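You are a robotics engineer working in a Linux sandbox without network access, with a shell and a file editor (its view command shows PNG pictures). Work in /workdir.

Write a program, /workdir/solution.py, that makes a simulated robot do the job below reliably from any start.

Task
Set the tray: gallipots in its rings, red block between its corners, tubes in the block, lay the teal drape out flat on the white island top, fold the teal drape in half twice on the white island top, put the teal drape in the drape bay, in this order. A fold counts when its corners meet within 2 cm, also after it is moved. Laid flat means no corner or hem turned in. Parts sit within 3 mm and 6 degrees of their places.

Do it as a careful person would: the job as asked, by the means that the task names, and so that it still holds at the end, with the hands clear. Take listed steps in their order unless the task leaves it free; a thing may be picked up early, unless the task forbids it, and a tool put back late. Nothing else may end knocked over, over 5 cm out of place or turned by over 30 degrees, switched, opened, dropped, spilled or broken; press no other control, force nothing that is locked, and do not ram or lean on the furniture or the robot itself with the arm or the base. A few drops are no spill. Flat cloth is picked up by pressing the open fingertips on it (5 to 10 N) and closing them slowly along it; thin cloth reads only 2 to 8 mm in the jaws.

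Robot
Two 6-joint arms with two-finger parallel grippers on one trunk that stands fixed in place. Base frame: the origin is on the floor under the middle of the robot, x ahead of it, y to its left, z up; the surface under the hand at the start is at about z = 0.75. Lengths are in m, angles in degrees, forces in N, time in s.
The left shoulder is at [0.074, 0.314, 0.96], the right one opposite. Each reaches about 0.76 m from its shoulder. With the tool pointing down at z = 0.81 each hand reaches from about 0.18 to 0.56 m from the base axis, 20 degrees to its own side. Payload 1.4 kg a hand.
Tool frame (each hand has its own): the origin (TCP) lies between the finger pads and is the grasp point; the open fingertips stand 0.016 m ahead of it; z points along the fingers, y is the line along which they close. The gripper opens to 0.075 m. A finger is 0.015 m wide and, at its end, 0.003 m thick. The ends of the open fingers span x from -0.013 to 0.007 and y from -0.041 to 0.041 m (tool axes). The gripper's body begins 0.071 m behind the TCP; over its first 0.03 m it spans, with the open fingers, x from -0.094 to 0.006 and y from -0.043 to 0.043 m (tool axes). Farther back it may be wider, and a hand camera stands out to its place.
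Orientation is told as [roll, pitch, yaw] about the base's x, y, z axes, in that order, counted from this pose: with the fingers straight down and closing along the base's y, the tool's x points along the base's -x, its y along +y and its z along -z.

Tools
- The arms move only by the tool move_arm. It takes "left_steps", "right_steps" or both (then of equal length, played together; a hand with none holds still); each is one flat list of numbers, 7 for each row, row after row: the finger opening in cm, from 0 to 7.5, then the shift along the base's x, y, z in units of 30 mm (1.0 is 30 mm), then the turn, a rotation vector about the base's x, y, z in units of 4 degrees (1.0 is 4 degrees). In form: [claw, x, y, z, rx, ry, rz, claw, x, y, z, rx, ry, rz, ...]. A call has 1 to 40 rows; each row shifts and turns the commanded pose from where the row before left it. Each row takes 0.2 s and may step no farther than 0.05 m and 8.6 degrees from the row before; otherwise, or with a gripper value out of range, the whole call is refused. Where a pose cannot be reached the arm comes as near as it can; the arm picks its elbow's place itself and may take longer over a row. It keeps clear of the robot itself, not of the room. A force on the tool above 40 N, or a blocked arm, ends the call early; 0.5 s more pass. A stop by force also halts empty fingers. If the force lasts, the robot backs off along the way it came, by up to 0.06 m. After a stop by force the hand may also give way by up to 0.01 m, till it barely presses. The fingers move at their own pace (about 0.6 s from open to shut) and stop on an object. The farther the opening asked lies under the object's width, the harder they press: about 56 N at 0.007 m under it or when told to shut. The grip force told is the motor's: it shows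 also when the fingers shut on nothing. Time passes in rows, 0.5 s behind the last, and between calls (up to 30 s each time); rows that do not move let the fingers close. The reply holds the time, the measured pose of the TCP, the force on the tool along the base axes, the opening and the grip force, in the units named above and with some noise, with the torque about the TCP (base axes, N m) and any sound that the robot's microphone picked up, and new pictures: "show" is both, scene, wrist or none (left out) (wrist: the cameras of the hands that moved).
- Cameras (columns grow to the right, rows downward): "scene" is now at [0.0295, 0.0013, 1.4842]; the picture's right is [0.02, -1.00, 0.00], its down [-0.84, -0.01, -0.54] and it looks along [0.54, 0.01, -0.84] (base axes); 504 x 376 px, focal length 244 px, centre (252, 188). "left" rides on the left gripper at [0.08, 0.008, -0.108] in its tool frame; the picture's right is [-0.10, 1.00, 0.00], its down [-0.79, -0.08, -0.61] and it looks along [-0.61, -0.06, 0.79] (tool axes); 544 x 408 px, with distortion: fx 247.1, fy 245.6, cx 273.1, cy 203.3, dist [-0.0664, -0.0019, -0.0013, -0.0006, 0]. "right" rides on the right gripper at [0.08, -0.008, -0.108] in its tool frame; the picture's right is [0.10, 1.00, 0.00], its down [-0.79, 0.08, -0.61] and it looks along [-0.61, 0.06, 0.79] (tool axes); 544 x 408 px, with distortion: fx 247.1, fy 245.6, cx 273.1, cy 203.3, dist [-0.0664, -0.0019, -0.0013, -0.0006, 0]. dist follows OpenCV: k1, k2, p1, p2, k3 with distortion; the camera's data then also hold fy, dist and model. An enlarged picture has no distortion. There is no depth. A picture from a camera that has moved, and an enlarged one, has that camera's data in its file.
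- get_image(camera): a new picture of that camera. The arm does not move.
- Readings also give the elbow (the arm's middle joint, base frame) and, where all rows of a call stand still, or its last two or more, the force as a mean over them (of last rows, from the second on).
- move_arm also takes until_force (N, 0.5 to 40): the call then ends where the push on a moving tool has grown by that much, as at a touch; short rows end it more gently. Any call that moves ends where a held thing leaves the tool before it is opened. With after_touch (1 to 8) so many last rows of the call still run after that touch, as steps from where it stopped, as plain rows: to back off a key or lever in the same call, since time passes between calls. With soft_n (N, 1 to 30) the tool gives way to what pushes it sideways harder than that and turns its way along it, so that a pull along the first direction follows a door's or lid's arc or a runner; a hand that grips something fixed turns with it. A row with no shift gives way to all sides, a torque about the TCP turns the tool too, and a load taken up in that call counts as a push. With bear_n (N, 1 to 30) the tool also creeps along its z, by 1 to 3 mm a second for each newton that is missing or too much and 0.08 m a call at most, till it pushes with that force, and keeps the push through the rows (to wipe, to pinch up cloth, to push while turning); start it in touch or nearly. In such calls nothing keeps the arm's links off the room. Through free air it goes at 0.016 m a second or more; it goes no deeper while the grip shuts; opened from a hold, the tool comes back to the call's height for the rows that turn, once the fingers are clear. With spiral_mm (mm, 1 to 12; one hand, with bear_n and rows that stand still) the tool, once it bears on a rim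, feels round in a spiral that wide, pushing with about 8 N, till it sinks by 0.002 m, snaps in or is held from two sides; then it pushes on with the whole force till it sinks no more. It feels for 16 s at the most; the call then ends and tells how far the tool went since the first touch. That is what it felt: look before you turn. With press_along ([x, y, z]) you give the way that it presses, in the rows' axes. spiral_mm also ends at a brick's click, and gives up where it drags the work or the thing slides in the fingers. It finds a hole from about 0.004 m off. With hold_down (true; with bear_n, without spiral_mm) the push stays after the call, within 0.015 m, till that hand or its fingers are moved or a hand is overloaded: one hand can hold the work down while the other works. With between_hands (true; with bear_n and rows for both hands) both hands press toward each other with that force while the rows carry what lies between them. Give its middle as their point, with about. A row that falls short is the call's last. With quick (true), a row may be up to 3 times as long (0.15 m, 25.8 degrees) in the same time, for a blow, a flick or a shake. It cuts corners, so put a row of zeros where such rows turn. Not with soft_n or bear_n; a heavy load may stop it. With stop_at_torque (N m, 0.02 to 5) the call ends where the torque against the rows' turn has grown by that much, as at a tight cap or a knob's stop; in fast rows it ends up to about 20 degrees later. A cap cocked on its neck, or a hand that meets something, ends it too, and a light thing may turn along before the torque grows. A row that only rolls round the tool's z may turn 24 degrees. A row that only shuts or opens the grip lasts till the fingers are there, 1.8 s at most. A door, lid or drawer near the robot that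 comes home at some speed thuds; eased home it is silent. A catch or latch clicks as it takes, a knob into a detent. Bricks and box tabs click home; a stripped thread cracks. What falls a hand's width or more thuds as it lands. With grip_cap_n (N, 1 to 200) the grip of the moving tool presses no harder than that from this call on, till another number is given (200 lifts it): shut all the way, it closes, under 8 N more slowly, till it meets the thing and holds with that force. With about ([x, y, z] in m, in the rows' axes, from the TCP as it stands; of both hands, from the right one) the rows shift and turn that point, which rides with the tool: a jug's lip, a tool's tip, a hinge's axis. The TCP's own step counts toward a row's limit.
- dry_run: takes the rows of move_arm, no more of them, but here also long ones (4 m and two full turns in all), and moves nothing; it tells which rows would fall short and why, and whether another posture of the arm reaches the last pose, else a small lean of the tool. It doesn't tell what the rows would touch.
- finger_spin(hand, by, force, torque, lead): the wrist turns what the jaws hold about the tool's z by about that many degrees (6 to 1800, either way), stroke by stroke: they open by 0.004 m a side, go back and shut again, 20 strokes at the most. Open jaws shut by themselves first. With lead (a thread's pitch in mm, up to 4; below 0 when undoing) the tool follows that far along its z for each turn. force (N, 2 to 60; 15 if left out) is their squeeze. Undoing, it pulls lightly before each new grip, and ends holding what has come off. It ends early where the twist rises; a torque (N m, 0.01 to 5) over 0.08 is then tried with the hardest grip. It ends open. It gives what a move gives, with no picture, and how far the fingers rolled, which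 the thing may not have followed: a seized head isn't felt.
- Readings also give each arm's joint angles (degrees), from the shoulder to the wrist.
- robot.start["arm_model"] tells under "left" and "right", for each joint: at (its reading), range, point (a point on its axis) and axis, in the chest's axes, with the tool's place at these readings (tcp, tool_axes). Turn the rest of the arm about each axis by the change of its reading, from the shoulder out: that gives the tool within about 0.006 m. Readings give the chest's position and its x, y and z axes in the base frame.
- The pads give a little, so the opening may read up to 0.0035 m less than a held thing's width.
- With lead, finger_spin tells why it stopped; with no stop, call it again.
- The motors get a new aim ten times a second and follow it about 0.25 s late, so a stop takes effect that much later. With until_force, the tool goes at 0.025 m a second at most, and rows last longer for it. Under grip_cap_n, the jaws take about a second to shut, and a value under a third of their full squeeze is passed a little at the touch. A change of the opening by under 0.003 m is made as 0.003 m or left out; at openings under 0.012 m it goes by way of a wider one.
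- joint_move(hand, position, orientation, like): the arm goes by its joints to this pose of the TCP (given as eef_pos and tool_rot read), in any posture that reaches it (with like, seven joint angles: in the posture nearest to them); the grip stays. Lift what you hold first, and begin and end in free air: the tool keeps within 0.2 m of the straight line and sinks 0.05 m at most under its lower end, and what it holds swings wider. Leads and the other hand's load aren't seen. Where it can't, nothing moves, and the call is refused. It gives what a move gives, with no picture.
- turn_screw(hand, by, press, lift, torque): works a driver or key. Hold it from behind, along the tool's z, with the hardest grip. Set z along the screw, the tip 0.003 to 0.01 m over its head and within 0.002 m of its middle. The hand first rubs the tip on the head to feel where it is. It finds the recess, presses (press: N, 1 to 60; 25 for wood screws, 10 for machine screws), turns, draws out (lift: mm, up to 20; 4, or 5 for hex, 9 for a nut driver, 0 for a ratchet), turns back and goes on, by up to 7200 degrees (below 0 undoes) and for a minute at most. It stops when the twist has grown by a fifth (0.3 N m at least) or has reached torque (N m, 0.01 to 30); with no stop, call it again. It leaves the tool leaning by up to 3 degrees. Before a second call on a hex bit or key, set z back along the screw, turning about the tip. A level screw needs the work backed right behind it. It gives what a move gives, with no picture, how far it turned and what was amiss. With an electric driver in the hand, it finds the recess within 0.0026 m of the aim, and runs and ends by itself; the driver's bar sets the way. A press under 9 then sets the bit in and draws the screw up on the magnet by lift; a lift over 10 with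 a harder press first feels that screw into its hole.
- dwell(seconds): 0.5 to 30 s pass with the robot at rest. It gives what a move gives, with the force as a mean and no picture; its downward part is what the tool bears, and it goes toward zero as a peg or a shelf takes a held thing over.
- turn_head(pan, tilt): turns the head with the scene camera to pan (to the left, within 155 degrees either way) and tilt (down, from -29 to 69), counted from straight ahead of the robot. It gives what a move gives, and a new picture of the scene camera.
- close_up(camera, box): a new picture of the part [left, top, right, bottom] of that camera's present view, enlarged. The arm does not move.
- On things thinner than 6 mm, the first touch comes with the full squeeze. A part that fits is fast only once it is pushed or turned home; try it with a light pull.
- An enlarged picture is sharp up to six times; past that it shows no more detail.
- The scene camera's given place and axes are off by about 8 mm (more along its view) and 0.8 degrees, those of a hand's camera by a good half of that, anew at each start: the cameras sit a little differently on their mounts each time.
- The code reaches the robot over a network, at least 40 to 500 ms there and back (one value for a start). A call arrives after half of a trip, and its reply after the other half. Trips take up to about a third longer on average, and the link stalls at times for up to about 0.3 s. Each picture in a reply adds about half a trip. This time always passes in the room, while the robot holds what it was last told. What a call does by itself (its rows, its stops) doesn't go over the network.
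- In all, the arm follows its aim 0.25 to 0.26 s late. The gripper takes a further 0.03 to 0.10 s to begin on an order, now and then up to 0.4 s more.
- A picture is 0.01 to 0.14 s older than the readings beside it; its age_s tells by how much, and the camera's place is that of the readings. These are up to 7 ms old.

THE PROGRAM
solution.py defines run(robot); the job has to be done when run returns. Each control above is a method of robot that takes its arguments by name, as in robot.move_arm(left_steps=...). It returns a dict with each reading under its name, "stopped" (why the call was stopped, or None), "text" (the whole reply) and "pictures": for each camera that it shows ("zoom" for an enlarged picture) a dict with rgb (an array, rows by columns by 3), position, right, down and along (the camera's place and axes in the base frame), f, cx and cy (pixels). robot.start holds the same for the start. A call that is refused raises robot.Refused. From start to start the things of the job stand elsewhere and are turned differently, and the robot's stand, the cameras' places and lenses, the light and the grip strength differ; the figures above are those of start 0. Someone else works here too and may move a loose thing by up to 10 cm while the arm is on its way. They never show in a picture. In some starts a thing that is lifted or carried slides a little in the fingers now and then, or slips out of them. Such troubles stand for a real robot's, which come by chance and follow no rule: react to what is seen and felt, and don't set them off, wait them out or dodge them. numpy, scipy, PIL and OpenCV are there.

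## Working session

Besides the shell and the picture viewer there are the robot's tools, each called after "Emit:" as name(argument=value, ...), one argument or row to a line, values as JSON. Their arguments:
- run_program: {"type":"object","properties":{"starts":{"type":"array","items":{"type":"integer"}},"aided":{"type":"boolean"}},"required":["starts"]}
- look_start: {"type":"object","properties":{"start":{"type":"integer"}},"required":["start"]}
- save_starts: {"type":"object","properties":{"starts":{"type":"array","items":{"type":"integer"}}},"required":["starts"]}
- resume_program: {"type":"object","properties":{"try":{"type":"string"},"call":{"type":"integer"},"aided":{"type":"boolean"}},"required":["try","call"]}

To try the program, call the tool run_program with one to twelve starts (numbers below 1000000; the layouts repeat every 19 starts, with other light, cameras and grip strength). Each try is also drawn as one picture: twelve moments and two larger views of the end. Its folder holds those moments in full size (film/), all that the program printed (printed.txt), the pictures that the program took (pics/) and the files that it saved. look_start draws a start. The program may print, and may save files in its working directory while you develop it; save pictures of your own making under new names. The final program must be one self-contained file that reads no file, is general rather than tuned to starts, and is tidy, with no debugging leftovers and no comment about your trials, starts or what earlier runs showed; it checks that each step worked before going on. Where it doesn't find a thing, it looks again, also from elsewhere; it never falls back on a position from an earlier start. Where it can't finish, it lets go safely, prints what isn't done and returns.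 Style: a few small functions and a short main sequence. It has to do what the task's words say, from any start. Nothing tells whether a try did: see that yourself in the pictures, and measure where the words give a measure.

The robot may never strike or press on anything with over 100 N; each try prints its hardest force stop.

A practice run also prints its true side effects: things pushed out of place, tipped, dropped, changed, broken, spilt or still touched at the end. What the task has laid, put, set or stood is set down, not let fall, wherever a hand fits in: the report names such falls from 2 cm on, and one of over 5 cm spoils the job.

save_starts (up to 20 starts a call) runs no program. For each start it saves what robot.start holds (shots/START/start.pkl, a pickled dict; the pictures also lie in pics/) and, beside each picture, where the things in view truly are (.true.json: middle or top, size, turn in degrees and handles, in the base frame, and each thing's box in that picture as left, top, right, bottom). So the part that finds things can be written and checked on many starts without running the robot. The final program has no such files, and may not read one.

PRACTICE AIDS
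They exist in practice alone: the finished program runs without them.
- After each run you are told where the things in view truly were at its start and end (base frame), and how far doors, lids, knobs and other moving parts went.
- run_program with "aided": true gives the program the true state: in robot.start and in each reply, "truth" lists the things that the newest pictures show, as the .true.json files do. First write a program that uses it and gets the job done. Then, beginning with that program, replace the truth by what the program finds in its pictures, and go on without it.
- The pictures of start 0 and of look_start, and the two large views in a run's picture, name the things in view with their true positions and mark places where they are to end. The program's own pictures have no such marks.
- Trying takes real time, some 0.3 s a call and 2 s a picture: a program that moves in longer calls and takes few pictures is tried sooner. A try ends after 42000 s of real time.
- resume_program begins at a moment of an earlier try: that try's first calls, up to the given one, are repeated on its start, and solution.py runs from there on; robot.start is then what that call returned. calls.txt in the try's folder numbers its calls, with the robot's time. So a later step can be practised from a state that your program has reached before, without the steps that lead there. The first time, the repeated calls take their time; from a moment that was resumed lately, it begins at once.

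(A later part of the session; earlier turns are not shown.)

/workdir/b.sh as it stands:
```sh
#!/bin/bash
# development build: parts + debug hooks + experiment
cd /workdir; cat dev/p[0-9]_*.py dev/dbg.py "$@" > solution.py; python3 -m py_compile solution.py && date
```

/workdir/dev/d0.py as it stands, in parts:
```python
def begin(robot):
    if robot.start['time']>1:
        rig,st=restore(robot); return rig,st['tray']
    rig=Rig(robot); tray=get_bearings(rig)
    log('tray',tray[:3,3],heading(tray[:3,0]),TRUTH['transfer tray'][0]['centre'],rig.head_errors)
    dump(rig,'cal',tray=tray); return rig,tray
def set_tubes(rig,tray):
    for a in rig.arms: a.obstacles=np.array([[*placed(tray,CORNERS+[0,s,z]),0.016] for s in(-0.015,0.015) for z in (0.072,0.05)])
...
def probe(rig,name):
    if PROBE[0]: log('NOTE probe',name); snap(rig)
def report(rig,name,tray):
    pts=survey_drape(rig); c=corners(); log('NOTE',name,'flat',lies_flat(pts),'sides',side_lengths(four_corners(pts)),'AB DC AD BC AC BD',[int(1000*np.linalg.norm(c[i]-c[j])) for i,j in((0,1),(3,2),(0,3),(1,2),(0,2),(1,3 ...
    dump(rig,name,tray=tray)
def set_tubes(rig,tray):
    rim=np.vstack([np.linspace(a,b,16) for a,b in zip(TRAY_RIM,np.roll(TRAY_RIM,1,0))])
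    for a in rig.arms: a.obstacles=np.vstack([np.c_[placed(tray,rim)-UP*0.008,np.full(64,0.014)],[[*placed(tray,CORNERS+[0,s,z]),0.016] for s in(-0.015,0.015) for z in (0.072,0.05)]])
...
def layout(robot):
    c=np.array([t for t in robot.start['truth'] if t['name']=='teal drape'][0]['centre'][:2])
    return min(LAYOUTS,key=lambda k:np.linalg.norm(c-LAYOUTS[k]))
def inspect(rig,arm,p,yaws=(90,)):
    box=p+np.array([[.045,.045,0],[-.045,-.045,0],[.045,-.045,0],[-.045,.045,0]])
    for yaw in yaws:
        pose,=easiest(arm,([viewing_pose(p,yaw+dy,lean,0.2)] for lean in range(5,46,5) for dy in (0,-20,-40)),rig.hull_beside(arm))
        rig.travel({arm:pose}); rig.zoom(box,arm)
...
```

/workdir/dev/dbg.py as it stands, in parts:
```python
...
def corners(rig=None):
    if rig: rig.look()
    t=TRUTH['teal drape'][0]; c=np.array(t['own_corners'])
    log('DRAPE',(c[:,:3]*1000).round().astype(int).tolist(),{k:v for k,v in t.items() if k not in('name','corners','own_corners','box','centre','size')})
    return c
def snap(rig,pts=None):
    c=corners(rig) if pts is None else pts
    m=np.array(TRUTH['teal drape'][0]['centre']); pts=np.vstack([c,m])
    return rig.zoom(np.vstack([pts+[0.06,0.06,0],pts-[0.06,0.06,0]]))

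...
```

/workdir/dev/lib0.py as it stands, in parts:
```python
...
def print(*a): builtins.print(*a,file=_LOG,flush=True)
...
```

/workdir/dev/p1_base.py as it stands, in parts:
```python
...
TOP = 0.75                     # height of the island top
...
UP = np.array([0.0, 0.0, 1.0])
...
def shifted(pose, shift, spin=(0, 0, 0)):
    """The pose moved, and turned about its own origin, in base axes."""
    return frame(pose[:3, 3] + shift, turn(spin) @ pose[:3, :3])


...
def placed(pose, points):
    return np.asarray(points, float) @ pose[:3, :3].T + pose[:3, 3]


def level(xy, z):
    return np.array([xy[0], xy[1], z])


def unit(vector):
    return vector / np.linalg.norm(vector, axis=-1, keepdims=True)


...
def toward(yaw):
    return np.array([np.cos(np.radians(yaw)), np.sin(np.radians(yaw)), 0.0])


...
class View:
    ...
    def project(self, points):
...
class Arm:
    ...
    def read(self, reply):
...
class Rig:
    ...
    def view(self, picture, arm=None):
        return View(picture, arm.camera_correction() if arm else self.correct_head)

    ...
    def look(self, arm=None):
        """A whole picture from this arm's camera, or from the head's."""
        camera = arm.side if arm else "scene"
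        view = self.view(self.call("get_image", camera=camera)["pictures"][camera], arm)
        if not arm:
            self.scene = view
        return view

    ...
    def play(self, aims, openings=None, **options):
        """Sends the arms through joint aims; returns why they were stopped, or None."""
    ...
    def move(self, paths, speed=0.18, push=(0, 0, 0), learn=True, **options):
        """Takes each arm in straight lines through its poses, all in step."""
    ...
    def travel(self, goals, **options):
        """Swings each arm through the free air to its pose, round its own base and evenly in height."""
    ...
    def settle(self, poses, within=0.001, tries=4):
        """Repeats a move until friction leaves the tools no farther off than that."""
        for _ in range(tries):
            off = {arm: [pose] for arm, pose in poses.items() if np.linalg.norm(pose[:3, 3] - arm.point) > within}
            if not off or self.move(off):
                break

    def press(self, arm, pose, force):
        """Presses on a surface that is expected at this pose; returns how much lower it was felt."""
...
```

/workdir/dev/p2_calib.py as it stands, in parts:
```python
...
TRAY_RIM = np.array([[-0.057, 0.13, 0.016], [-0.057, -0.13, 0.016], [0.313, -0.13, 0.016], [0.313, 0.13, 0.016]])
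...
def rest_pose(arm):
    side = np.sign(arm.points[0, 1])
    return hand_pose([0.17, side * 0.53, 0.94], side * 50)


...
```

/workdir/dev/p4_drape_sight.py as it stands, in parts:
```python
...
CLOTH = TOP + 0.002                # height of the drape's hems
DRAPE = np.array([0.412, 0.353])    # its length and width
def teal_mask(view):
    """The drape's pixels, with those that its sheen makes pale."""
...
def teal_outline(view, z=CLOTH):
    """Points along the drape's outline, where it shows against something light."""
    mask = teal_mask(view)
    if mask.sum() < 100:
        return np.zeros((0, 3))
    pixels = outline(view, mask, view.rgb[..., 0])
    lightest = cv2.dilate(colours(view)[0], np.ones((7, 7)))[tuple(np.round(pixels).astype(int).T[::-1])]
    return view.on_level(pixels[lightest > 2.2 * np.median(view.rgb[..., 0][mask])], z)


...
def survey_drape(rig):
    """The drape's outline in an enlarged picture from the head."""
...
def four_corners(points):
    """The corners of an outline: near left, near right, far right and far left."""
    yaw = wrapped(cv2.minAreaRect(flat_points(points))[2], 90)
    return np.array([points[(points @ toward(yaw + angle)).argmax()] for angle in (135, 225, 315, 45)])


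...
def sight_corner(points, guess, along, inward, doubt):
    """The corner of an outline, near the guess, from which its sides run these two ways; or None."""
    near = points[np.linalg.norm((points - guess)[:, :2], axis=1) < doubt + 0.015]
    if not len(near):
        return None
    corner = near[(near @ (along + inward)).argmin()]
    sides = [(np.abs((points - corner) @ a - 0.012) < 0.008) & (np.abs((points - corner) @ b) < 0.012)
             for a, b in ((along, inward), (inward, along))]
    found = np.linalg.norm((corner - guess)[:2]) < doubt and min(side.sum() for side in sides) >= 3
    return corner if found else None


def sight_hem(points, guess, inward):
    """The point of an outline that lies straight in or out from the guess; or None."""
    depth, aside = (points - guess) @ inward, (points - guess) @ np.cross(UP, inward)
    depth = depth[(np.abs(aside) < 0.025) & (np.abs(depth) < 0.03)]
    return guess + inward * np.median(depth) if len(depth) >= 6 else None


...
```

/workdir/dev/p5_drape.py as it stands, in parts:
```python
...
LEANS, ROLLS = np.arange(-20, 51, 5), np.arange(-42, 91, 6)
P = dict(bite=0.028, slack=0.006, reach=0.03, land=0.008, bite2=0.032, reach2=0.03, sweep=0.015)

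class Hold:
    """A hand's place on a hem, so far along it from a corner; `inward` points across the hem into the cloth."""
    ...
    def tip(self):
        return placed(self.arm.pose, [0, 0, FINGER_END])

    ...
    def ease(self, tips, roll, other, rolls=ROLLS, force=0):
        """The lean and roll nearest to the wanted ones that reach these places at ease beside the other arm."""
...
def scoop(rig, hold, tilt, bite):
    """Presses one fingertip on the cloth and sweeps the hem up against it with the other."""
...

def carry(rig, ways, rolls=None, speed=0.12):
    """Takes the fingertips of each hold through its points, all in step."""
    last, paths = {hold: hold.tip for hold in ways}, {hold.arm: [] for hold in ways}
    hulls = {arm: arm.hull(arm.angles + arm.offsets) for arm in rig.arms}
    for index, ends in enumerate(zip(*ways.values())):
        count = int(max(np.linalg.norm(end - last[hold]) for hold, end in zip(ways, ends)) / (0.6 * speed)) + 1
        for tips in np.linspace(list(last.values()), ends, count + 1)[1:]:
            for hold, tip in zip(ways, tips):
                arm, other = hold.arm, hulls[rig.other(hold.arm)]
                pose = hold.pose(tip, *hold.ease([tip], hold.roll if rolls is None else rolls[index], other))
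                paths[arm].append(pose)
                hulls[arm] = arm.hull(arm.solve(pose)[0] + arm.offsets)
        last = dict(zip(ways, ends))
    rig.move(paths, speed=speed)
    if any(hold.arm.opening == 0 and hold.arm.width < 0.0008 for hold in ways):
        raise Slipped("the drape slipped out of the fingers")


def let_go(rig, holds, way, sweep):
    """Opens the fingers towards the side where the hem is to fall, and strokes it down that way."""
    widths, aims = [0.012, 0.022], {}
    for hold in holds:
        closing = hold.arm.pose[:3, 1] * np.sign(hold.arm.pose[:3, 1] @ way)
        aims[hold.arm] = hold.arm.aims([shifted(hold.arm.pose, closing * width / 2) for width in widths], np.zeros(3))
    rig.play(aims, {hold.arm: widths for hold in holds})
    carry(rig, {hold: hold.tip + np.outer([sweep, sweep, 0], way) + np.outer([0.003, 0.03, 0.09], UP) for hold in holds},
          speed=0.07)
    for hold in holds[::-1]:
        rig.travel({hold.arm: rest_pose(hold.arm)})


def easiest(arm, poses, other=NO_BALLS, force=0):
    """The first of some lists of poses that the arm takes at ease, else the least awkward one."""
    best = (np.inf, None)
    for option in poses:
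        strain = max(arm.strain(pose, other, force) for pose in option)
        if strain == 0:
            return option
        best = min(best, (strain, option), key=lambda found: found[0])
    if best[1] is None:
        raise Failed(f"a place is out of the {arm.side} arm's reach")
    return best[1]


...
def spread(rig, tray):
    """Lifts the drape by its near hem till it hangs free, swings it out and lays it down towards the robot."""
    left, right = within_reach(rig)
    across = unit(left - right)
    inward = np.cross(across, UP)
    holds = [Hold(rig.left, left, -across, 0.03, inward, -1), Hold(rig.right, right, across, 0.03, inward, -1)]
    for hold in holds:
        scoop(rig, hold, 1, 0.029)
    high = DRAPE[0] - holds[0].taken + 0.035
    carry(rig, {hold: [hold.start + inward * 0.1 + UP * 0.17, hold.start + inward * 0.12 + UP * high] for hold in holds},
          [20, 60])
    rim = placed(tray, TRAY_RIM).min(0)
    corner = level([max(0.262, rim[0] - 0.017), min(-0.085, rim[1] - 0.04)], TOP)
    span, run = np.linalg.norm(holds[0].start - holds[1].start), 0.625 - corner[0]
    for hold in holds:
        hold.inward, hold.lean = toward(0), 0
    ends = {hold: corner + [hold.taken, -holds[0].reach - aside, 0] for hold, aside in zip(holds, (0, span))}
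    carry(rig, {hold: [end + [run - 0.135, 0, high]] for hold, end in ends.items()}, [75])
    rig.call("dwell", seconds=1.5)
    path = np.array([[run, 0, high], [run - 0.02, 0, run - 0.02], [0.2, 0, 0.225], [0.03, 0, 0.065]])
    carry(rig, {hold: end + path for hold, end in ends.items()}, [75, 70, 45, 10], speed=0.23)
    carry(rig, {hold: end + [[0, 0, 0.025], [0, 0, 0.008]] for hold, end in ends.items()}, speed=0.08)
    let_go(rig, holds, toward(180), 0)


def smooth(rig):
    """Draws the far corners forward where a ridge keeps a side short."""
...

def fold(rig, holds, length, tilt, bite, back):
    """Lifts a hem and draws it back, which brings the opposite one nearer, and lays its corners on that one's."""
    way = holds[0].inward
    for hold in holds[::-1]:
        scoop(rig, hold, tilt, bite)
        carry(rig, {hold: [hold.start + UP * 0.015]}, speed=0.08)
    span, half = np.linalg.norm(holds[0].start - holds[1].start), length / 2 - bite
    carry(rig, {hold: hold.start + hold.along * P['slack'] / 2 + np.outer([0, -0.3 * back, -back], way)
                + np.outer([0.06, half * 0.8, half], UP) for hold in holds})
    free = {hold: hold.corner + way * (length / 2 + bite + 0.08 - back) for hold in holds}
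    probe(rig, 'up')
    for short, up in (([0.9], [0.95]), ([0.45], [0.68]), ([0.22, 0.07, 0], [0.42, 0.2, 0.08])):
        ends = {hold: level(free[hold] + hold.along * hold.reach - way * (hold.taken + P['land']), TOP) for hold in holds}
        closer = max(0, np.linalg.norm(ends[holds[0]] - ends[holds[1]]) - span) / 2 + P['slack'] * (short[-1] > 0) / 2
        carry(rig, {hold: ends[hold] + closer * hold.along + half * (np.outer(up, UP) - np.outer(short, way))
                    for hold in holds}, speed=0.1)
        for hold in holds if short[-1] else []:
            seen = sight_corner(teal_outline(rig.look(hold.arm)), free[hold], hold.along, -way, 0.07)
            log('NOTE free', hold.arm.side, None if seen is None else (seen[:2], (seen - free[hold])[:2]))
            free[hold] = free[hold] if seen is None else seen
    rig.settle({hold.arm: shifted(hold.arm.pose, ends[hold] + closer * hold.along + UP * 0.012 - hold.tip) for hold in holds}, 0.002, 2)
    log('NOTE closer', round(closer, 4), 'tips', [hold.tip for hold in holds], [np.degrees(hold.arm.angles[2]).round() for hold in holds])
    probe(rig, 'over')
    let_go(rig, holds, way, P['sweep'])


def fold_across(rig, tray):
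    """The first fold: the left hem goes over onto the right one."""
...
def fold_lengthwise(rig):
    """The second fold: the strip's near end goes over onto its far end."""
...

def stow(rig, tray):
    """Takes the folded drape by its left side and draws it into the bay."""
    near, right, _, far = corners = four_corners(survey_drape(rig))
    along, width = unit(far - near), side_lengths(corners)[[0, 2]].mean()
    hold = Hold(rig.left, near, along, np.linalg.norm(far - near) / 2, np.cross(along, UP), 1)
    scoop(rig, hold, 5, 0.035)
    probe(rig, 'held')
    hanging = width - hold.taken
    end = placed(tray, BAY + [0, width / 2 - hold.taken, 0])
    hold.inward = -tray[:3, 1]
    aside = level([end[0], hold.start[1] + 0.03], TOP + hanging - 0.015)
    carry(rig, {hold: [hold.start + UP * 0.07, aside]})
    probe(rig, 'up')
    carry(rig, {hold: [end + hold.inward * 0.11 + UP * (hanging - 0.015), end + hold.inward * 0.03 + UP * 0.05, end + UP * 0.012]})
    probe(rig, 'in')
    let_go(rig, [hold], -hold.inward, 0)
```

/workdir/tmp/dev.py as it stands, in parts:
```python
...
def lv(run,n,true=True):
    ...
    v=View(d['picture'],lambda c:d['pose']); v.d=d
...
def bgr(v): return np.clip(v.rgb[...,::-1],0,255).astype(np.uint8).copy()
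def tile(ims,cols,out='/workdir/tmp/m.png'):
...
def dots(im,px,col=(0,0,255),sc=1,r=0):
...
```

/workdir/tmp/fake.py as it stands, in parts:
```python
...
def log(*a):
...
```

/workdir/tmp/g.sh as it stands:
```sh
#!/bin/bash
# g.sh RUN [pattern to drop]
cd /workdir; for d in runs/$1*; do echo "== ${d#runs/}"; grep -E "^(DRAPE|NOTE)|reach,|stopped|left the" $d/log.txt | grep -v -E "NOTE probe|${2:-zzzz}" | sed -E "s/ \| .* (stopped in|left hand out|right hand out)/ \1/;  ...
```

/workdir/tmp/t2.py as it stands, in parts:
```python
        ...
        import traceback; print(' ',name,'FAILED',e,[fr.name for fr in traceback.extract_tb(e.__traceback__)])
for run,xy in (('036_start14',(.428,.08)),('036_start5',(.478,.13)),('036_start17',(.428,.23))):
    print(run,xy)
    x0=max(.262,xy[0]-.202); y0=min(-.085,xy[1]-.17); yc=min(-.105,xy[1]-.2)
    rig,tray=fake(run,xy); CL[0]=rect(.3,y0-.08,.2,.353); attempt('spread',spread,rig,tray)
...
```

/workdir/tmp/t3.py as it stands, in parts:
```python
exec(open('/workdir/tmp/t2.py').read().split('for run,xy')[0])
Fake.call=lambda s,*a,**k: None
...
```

View /workdir/tmp/m.png

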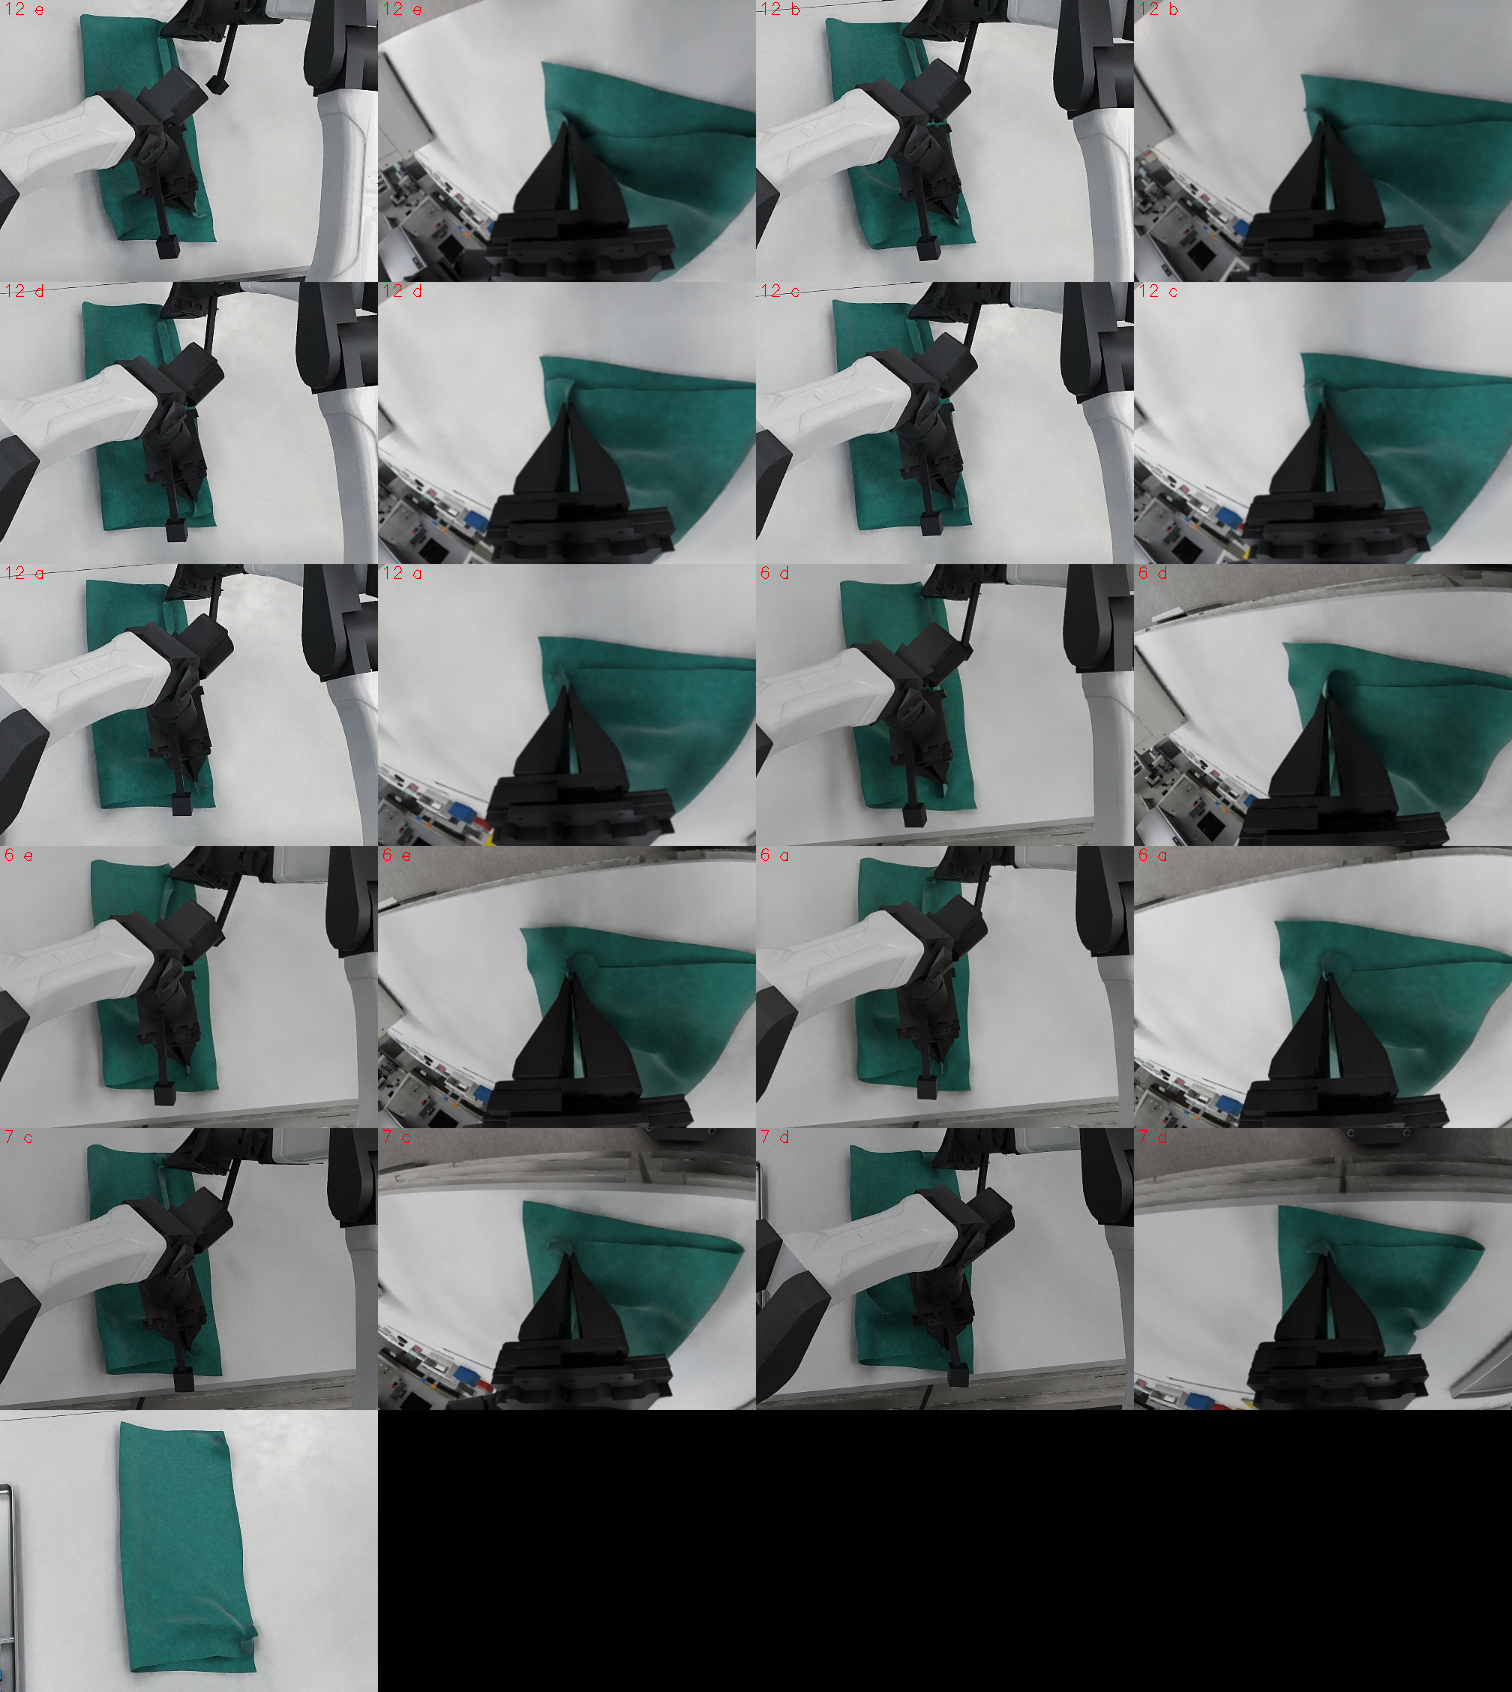

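```bash
cd /workdir
tmp/g.sh 038_start5 "NOTE (slide|\{|press)" | sed -n 8,24p; sed -n '/#5[4-9] /p;/#6[0-9] /p' runs/041_start1/log.txt | cut -c1-210; python3 tmp/vm.py 4 0.7 041_1:w 040_15:-3
```

```text
scoop right .0021 taken .0228 reach .015
scoop left .0021 taken .0245 reach .016
DRAPE 290 -14 909 246 -261 751 655 -312 751 665 -63 895 .912 .78 
free left .2587 -.2664 -.0141 .0058 
free right .658 -.3259 .0024 -.0051 
free left .2584 -.2664 -.0003 0. 
free right .6533 -.3251 -.0046 .0008 
closer .0069 tips .2855 -.2477 .769 .6322 -.3001 .7635 58.0 77.0 
DRAPE 259 -238 773 248 -262 751 655 -318 751 649 -295 771 .781 .48 
DRAPE 251 -282 761 244 -264 750 656 -318 751 651 -326 767 .77 .51 
fold1 flat False sides .1577 .4164 .1704 .4341 AB DC AD BC AC BD 22 18 402 415 406 412 
DRAPE 251 -282 761 244 -264 750 656 -318 751 651 -326 767 .77 .51 
DRAPE 244 -264 751 241 -249 748 654 -312 751 650 -324 764 .768 .52 
DRAPE 243 -263 751 240 -239 747 653 -300 751 650 -313 764 .768 .52 
nudged flat False sides .1851 .4117 .1737 .4264 AB DC AD BC AC BD 24 18 410 417 411 416 
FAILED the drape's hem was not where it had been seen 'run' 'fold_lengthwise' 'fold' 'scoop' 'look_at_hem' 
DRAPE 243 -263 751 240 -239 747 653 -300 751 650 -313 764 .768 .52 
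#54 turn_head t=128.1 {'pan': -6, 'tilt': 58}
#55 close_up t=None {'camera': 'scene', 'box': [248, 137, 399, 250]}
#56 move_arm t=133.9 | r n=20 at [ 0.6108 -0.1183  0.8293] err [-0.2 -1.3  2.9][-0.2 -0.6  0.5 -0.1 -0.1  0.2] F[-7.6 -3.4 -0.5] w=0.0349 g=0.1 
#57 get_image t=None {'camera': 'right'} taken
#58 move_arm t=136.2 | r n=4 at [ 0.639  -0.1248  0.7783] err [1.6 1.1 3.3][ 0.1 -0.5  0.4 -0.6  0.1  0.3] F[-4.5 -0.6  1. ] w=0.0349 g=0.1 
#59 move_arm t=138.5 | r n=7 at [ 0.6413 -0.124   0.7616] err [ 4.   1.9 -1.4][ 0.1  0.6 -0.4 -1.2  0.2 -0.8] F[-4.3 -0.7 15.2] w=0.0349 g=0.2 
#60 move_arm t=141.0 | r n=5 at [ 0.6441 -0.1326  0.7644] err [3.4 7.4 1.6][ 0.4 -0.2  0.8 -2.2 -0.8 -0.2] F[-1.4 -0.1  9.8] w=0.0022 g=7.4 
#61 move_arm t=142.4 | r n=3 at [ 0.6404 -0.1379  0.772 ] err [-0.1  2.1 -3.1][ 0.2  0.2  0.3 -0.7 -0.1  0. ] F[-5.  -1.  -1.3] w=0.0022 g=7.7 
#62 move_arm t=144.1 | r n=4 at [ 0.6385 -0.1473  0.7736] err [-1.4 -0.3 -3.4][ 0.1  0.3 -0.2  0.5  0.3 -0.2] F[ 7.3  1.3 -1.2] w=0.0022 g=7.3 
#63 move_arm t=149.9 | l n=24 at [ 0.3016 -0.0954  0.8357] err [-0.8 -1.  -0.2][ 0.1  0.3 -0.4  0.3 -0.1  0.3] F[ 2.  -1.3  0.6] w=0.0346 g=0.1 
#64 get_image t=None {'camera': 'left'} taken
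#65 move_arm t=152.0 | l n=3 at [ 0.304  -0.0956  0.9126] err [ 1.7 -1.3 -3.3][-0.1  0.   0.7 -1.1 -0.2 -0.1] F[-0.9  0.7 -2. ] w=0.0346 g=0.0  left hand out of reach, approached as far as the arm can: row 3 (r
#66 get_image t=None {'camera': 'left'} taken
#67 move_arm t=154.1 | l n=3 at [ 0.332  -0.087   0.8465] err [ 3.8 -4.1 10.6][ 0.  -1.2 -0.4 -0.4  0.2 -0.4] F[-4.4  4.8 -0.4] w=0.0346 g=0.1 
#68 get_image t=None {'camera': 'left'} taken
#69 move_arm t=156.0 | l n=2 at [ 0.3293 -0.0815  0.8835] err [ 1.1 -0.3  7.6][ 0.1 -1.3  0.5 -0.3  0.6  0.1] F[ 5.3 -8.4  0.8] w=0.0346 g=0.1 
```

View /workdir/tmp/m.png

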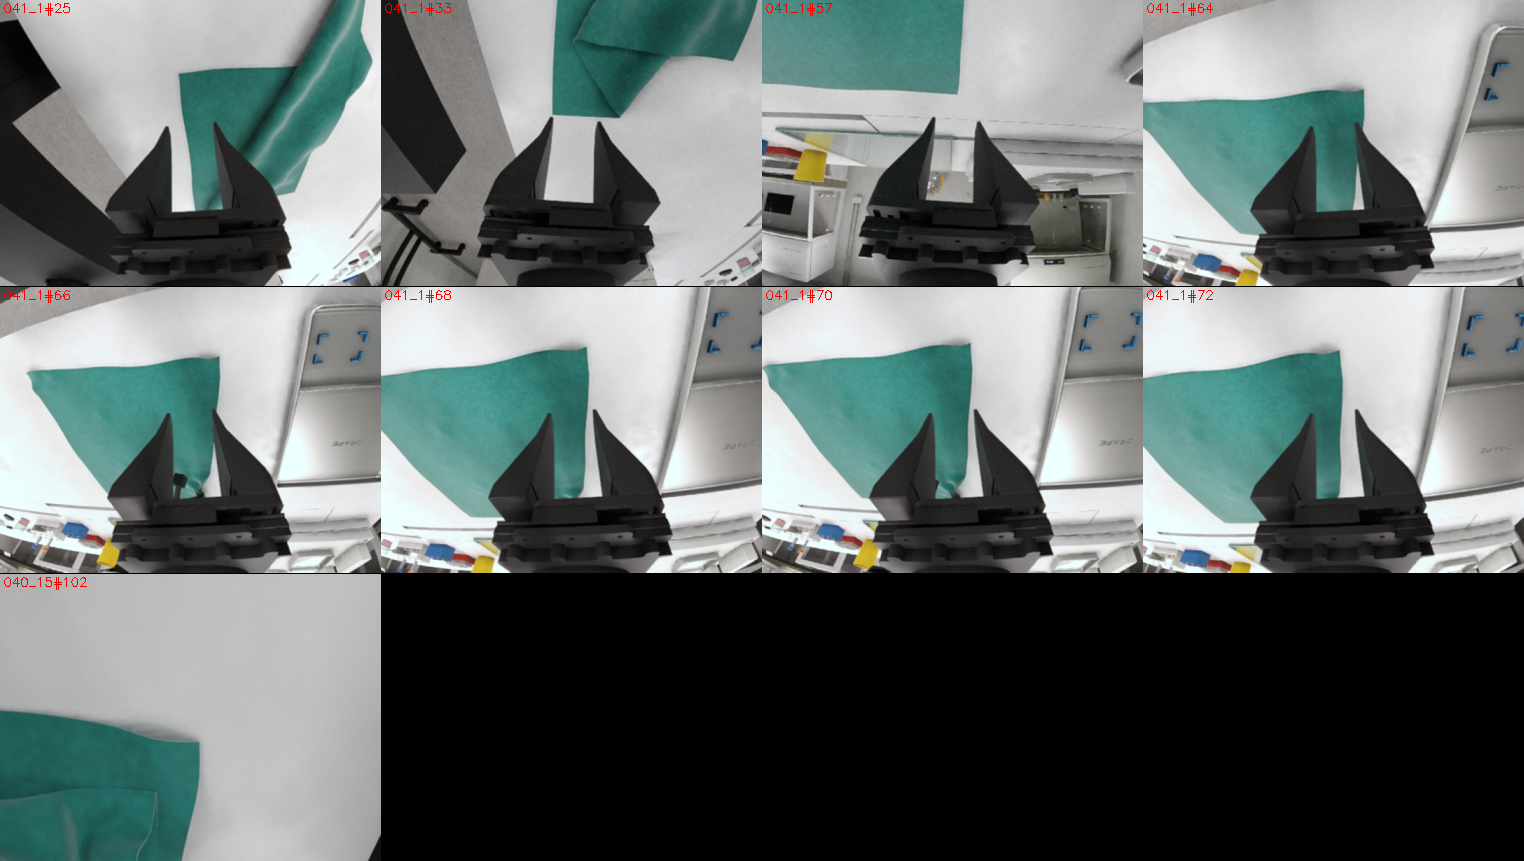

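```bash
cd /workdir && python3 - <<'E'
exec(open('/workdir/tmp/dev.py').read())
ims=[]
for n in (64,68,72):
    v=lv('041_start1',n); pts=teal_outline(v); c=np.array(v.d['truth']['teal drape'][0]['own_corners'])
    k=sight_corner(pts,c[0],toward(0),toward(-90),0.04); print(c[0],k,None if k is None else sight_hem(pts,k+toward(0)*.03,toward(-90)),np.median(v.rgb[...,0][teal_mask(v)]))
    ims.append(dots(bgr(v),v.project(pts)))
tile(ims,3)
E
```

```text
[ 0.296 -0.063  0.751] None None 83.041306
[ 0.296 -0.063  0.751] None None 79.333336
[ 0.296 -0.063  0.751] None None 82.13334
```

View /workdir/tmp/m.png

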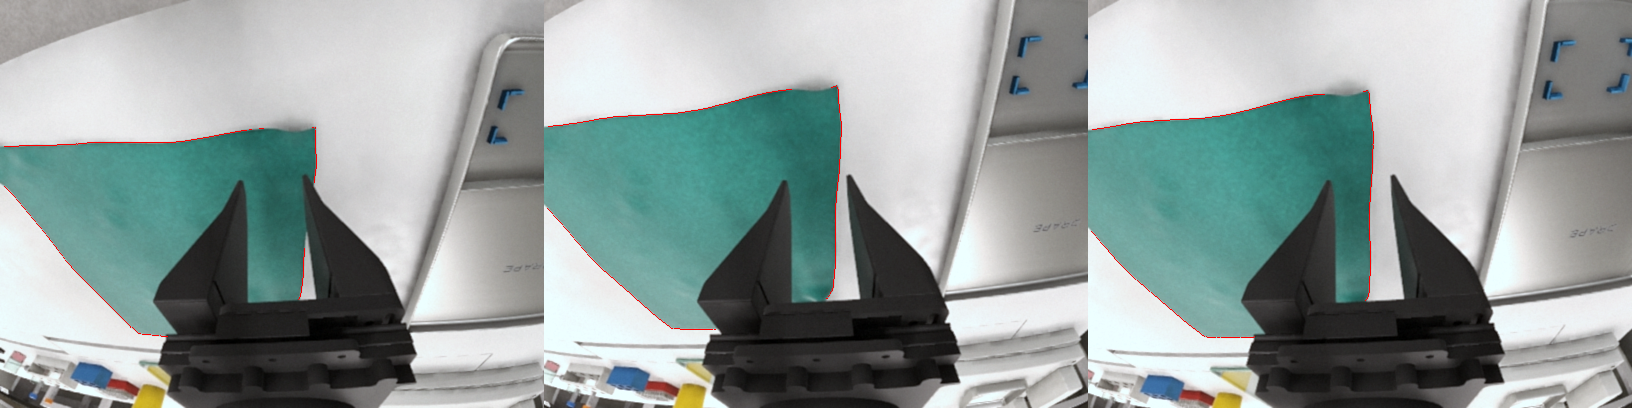

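```bash
cd /workdir && python3 - <<'E'
s=open('dev/p4_drape_sight.py').read()
s=s.replace("lightest > 2.2 * np.median(view.rgb[..., 0][mask])","lightest > 1.3 * np.median(view.rgb[..., 0][mask]) + 15")
s=s.replace("(np.abs((points - corner) @ a - 0.012) < 0.008) & (np.abs((points - corner) @ b) < 0.012)","(np.abs((points - corner) @ a - 0.017) < 0.013) & (np.abs((points - corner) @ b) < 0.015)")
open('dev/p4_drape_sight.py','w').write(s)
s=open('dev/p5_drape.py').read()
old=s[s.index('def let_go'):s.index('def easiest')]
new='''def let_go(rig, holds, way, stroke, surface=TOP):
    """Sets the hem down, opens the fingers towards the side where it is to fall, and strokes it down that way."""
    widths, aims = [0.012, 0.026, 0.04], {}
    for hold in holds:
        pose = shifted(hold.arm.pose, UP * (surface + 0.003 - hold.tip[2]))
        for _ in range(2):
            lower = rig.press(hold.arm, pose, 4)
            log('NOTE touch', hold.arm.side, round(lower, 4), (hold.arm.pose - pose)[:2, 3], 'roll', np.degrees(np.arcsin(pose[:3, 2] @ way)).round())
            if abs(lower) < 0.006:
                break
        closing = pose[:3, 1] * np.sign(pose[:3, 1] @ way)
        opened = [shifted(hold.arm.pose, closing * width / 2 + UP * (0.003 + max(0, -closing[2]) * width)) for width in widths]
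        aims[hold.arm] = hold.arm.aims(opened, np.zeros(3))
    rig.play(aims, {hold.arm: widths for hold in holds})
    if stroke:
        rig.move({hold.arm: [shifted(hold.arm.pose, way * stroke + UP * 0.002)] for hold in holds}, speed=0.06, learn=False)
    carry(rig, {hold: hold.tip + np.outer([0, -stroke], way) + np.outer([0.035, 0.09], UP) for hold in holds})
    for hold in holds[::-1]:
        rig.travel({hold.arm: rest_pose(hold.arm)})


'''
s=s.replace(old,new)
s=s.replace("P = dict(bite=0.028, slack=0.006, reach=0.03, land=0.008, bite2=0.032, reach2=0.03, sweep=0.015)","P = dict(bite=0.028, slack=0.018, reach=0.012, land=0.003, bite2=0.032, reach2=0.012, sweep=0.025)")
s=s.replace("""        closer = max(0, np.linalg.norm(ends[holds[0]]""","""        for hold in holds if not short[-1] else []:
            hold.roll = max(hold.roll, 6)
        closer = max(0, np.linalg.norm(ends[holds[0]]""")
s=s.replace("let_go(rig, holds, way, P['sweep'])","let_go(rig, holds, way, P['sweep'], CLOTH)")
s=s.replace("min(-0.085, rim[1] - 0.04)","min(-0.115, rim[1] - 0.04)").replace("0.625 - corner[0]","0.615 - corner[0]")
s=s.replace("[Hold(rig.left, left, -across, 0.03, inward, -1), Hold(rig.right, right, across, 0.03, inward, -1)]","[Hold(rig.left, left, -across, P['reach'], inward, -1), Hold(rig.right, right, across, P['reach'], inward, -1)]")
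s=s.replace("    carry(rig, {hold: end + [[0, 0, 0.025], [0, 0, 0.008]] for hold, end in ends.items()}, speed=0.08)\n    let_go(rig, holds, toward(180), 0)","    carry(rig, {hold: [end + UP * 0.02] for hold, end in ends.items()}, speed=0.08)\n    let_go(rig, holds, toward(180), 0)")
open('dev/p5_drape.py','w').write(s)
s=open('dev/d0.py').read()
s=s.replace("for lean in range(5,46,5) for dy in (0,-20,-40))","for lean in range(5,56,5) for dy in (0,-20,-40,-60))")
open('dev/d0.py','w').write(s)
s=open('tmp/t2.py').read()
s=s.replace("y0=min(-.085,","y0=min(-.115,").replace("for run,xy in","VERB[0]=False\n_log=log\ndef log(*a):\n    if 'touch' in a[0]: print('     ',a[1],a[-1])\nfor run,xy in")
open('tmp/t2.py','w').write(s)
E
cat > dev/e18.py <<'E'
def run(robot):
    k=layout(robot)
    P.update([dict(),dict(sweep=0),dict(reach=.045,reach2=.045),dict(reach=.045,reach2=.045,sweep=0)][k%4]); log('NOTE',P)
    rig,tray=begin(robot); set_tubes(rig,tray)
    try:
        spread(rig,tray); report(rig,'laid',tray)
        smooth(rig); report(rig,'flat',tray)
        fold_across(rig,tray); report(rig,'fold1',tray)
        c=corners()
        for i in (1,2): inspect(rig,rig.right,level(c[i],CLOTH))
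        rig.travel({rig.right:rest_pose(rig.right)})
        fold_lengthwise(rig); report(rig,'fold2',tray)
        c=corners(); inspect(rig,rig.right,level(c[2],CLOTH)); rig.travel({rig.right:rest_pose(rig.right)})
        stow(rig,tray); report(rig,'bay',tray)
    except Failed as e:
        import traceback; log('NOTE FAILED',e,[fr.name for fr in traceback.extract_tb(e.__traceback__)]); snap(rig)
E
python3 tmp/t2.py | grep -v nudge; sed "s/^for run,xy in/P.update(reach=.045,reach2=.045)\nfor run,xy in/" tmp/t2.py > tmp/t2b.py; python3 tmp/t2b.py | grep -v -E "nudge|spread|smooth|stow"; ./b.sh dev/d0.py dev/e18.py
```

```text
036_start14 (0.428, 0.08)
      left -0.0
      right -0.0
  spread ok 2s
  smooth ok 0s
   right stand -0.001 obstacle 0.178 slide_cloth<attempt
  fold1 FAILED the drape is out of the left arm's reach ['attempt', 'fold_across', 'fold', 'scoop', 'ease']
      left 47.0
      right 5.0
   left J3 28 let_go<fold<fold_lengthwise<attempt
  fold2 ok 3s
      left -0.0
  stow ok 1s
036_start5 (0.478, 0.13)
      left -0.0
      right -0.0
  spread ok 2s
  smooth ok 0s
   left J3 34 scoop<fold<fold_across<attempt
   clearance 0.023 scoop<fold<fold_across<attempt
   left J3 31 scoop<fold<fold_across<attempt
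      left 30.0
      right 5.0
   left J3 31 let_go<fold<fold_across<attempt
  fold1 FAILED a place is out of the left arm's reach ['attempt', 'fold_across', 'fold', 'let_go', 'move', 'aims']
      left 41.0
      right 5.0
   left J3 35 let_go<fold<fold_lengthwise<attempt
  fold2 FAILED a place is out of the left arm's reach ['attempt', 'fold_lengthwise', 'fold', 'let_go', 'move', 'aims']
      left -0.0
  stow ok 1s
036_start17 (0.428, 0.23)
      left -0.0
      right -0.0
  spread ok 2s
  smooth ok 0s
  fold1 FAILED the drape is out of the left arm's reach ['attempt', 'fold_across', 'fold', 'scoop', 'ease']
      left 15.0
      right 6.0
  fold2 FAILED a place is out of the left arm's reach ['attempt', 'fold_lengthwise', 'fold', 'let_go', 'move', 'aims']
   left J3 37 scoop<stow<attempt
      left 0.0
  stow ok 1s
036_start14 (0.428, 0.08)
      left -6.0
      right -0.0
   right stand -0.001 obstacle 0.178 slide_cloth<attempt
      left 30.0
      right 5.0
   left J3 34 let_go<fold<fold_across<attempt
  fold1 FAILED a place is out of the left arm's reach ['attempt', 'fold_across', 'fold', 'let_go', 'move', 'aims']
   clearance 0.026 press<scoop<fold<fold_lengthwise<attempt
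   clearance 0.027 scoop<fold<fold_lengthwise<attempt
      left 34.0
      right 5.0
   left J3 29 let_go<fold<fold_lengthwise<attempt
  fold2 ok 2s
      left -0.0
036_start5 (0.478, 0.13)
      left -0.0
      right -0.0
   clearance 0.030 press<let_go<fold<fold_across
      left 24.0
      right 5.0
   left J3 26 let_go<fold<fold_across<attempt
  fold1 FAILED a place is out of the left arm's reach ['attempt', 'fold_across', 'fold', 'let_go', 'move', 'aims']
      left 28.0
      right 5.0
   left J3 32 let_go<fold<fold_lengthwise<attempt
  fold2 FAILED a place is out of the left arm's reach ['attempt', 'fold_lengthwise', 'fold', 'let_go', 'move', 'aims']
      left -0.0
036_start17 (0.428, 0.23)
      left -6.0
      right -0.0
   left J3 36 scoop<fold<fold_across<attempt
   clearance 0.025 scoop<fold<fold_across<attempt
   left J3 32 scoop<fold<fold_across<attempt
      left 30.0
      right 5.0
   left J3 34 let_go<fold<fold_across<attempt
  fold1 FAILED a place is out of the left arm's reach ['attempt', 'fold_across', 'fold', 'let_go', 'move', 'aims']
      left 9.0
      right 6.0
   left J3 38 let_go<fold<fold_lengthwise<attempt
  fold2 FAILED a place is out of the left arm's reach ['attempt', 'fold_lengthwise', 'fold', 'let_go', 'move', 'aims']
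      left 0.0
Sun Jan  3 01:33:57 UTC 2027
```

```bash
cd /workdir && python3 - <<'E'
s=open('dev/p5_drape.py').read()
s=s.replace("min(-0.115, rim[1] - 0.04)","min(-0.088, rim[1] - 0.04)").replace("0.615 - corner[0]","0.625 - corner[0]")
s=s.replace("def carry(rig, ways, rolls=None, speed=0.12):","def carry(rig, ways, rolls=None, speed=0.12, spare=0):")
s=s.replace("hold.ease([tip], hold.roll if rolls is None else rolls[index], other))","hold.ease([tip + spare], hold.roll if rolls is None else rolls[index], other))")
old=s[s.index('def fold('):s.index('def stow')]
new='''def fold(rig, holds, length, tilt, bite, crease):
    """Lifts a hem, which draws the opposite one nearer, and lays its corners on that one's.

    The crease comes to lie so far from where the lifted hem was.
    """
    way = holds[0].inward
    for hold in holds[::-1]:
        scoop(rig, hold, tilt, bite)
        carry(rig, {hold: [hold.start + UP * 0.015]}, speed=0.08)
    span, half, ahead = np.linalg.norm(holds[0].start - holds[1].start), length / 2 - bite, crease - 0.02 - bite
    carry(rig, {hold: hold.start + hold.along * P['slack'] / 2 + np.outer([0, ahead, ahead, ahead + 0.005], way)
                + np.outer([0.06, half, half + 0.06, half], UP) for hold in holds})
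    free = {hold: hold.corner + way * (crease + length / 2) for hold in holds}
    for short, up in (([], []), ([0.45], [0.68]), ([0.22, 0.07], [0.42, 0.22])):
        ends = {hold: level(free[hold] + hold.along * hold.reach - way * (hold.taken + P['land']), TOP) for hold in holds}
        closer = max(0, np.linalg.norm(ends[holds[0]] - ends[holds[1]]) - span) / 2
        if short:
            carry(rig, {hold: ends[hold] + (closer + P['slack'] / 2) * hold.along + half * (np.outer(up, UP) - np.outer(short, way))
                        for hold in holds}, speed=0.1)
        for hold in holds if len(short) < 2 else []:
            seen = sight_corner(teal_outline(rig.look(hold.arm)), free[hold], hold.along, -way, 0.07)
            log('NOTE free', hold.arm.side, None if seen is None else (seen[:2], (seen - free[hold])[:2]))
            free[hold] = free[hold] if seen is None else seen
    for hold in holds:
        hold.roll = max(hold.roll, 6)
    carry(rig, {hold: [ends[hold] + closer * hold.along + UP * 0.02] for hold in holds}, speed=0.1, spare=way * 0.04)
    rig.settle({hold.arm: shifted(hold.arm.pose, ends[hold] + closer * hold.along + UP * 0.018 - hold.tip) for hold in holds}, 0.002, 2)
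    log('NOTE closer', round(closer, 4), 'tips', [hold.tip for hold in holds], [np.degrees(hold.arm.angles[2]).round() for hold in holds])
    probe(rig, 'over')
    let_go(rig, holds, way, P['sweep'], CLOTH)


def fold_across(rig, tray):
    """The first fold: the left hem goes over onto the right one."""
    near, _, _, far = four_corners(survey_drape(rig))
    along = unit(far - near)
    way = np.cross(along, UP)
    crease = min(-0.055, placed(tray, TRAY_RIM)[:, 1].min() - 0.03)
    fold(rig, [Hold(rig.left, near, along, P['reach'], way, 1, roll=6),
               Hold(rig.right, far, -along, P['reach'], way, 1, lean=35, roll=-24)],
         DRAPE[1], 1, P['bite'], (near[1] + far[1]) / 2 - crease)


def fold_lengthwise(rig):
    """The second fold: the strip's near end goes over onto its far end."""
    left, right, far_right, far_left = four_corners(survey_drape(rig))
    way = unit(far_left + far_right - left - right)
    across = np.cross(UP, way)
    fold(rig, [Hold(rig.left, left, -across, 0.02, way, -1),
               Hold(rig.right, right, across, P['reach2'], way, 1, lean=35, roll=-6)], DRAPE[0], 3, P['bite2'], 0.045)


'''
s=s.replace(old,new)
open('dev/p5_drape.py','w').write(s)
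s=open('tmp/t2.py').read()
s=s.replace("y0=min(-.115,","y0=min(-.088,").replace("yc=min(-.105,xy[1]-.2)","yc=min(-.055,xy[1]-.16)")
open('tmp/t2.py','w').write(s)
E
python3 tmp/t2.py | grep -v -E "nudge|right -0.0|left -0.0"; sed "s/^for run,xy in/P.update(reach=.045,reach2=.045)\nfor run,xy in/" tmp/t2.py > tmp/t2b.py; python3 tmp/t2b.py | grep -v -E "nudge|spread|smooth|stow|-0.0"; ./b.sh dev/d0.py dev/e18.py
```

```text
036_start14 (0.428, 0.08)
  spread ok 2s
  smooth ok 0s
   clearance 0.027 scoop<fold<fold_across<attempt
      left 35.0
      right 5.0
  fold1 ok 1s
      left 29.0
      right 5.0
  fold2 ok 2s
  stow ok 0s
036_start5 (0.478, 0.13)
  spread ok 2s
  smooth ok 0s
   right J3 37 press<scoop<fold<fold_across
      left 30.0
      right 5.0
  fold1 ok 1s
      left 29.0
      right 5.0
  fold2 ok 1s
  stow ok 1s
036_start17 (0.428, 0.23)
  spread ok 2s
  smooth ok 0s
   clearance 0.028 scoop<fold<fold_across<attempt
      left 29.0
      right 5.0
  fold1 ok 1s
      left 11.0
      right 6.0
  fold2 ok 1s
      left 0.0
  stow ok 0s
036_start14 (0.428, 0.08)
      right 0.0
   clearance 0.029 scoop<fold<fold_across<attempt
      left 36.0
      right 5.0
  fold1 ok 1s
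   clearance 0.010 press<scoop<fold<fold_lengthwise
   clearance 0.001 press<scoop<fold<fold_lengthwise<attempt
   clearance 0.002 scoop<fold<fold_lengthwise<attempt
   clearance 0.016 scoop<fold<fold_lengthwise<attempt
      left 16.0
      right 5.0
  fold2 ok 3s
036_start5 (0.478, 0.13)
      left -6.0
      right 0.0
   clearance 0.025 scoop<fold<fold_across<attempt
      left 30.0
      right 5.0
  fold1 ok 1s
      left 16.0
      right 5.0
  fold2 ok 1s
036_start17 (0.428, 0.23)
      right 0.0
   clearance 0.030 scoop<fold<fold_across<attempt
      left 30.0
      right 5.0
  fold1 ok 1s
      left 10.0
      right 6.0
  fold2 ok 1s
      left 0.0
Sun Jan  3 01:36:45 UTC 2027
```

```bash
cd /workdir && sed -i 's/reach2=.045/reach2=.025/g' dev/e18.py && ./b.sh dev/d0.py dev/e18.py
```

```text
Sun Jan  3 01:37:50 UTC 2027
```

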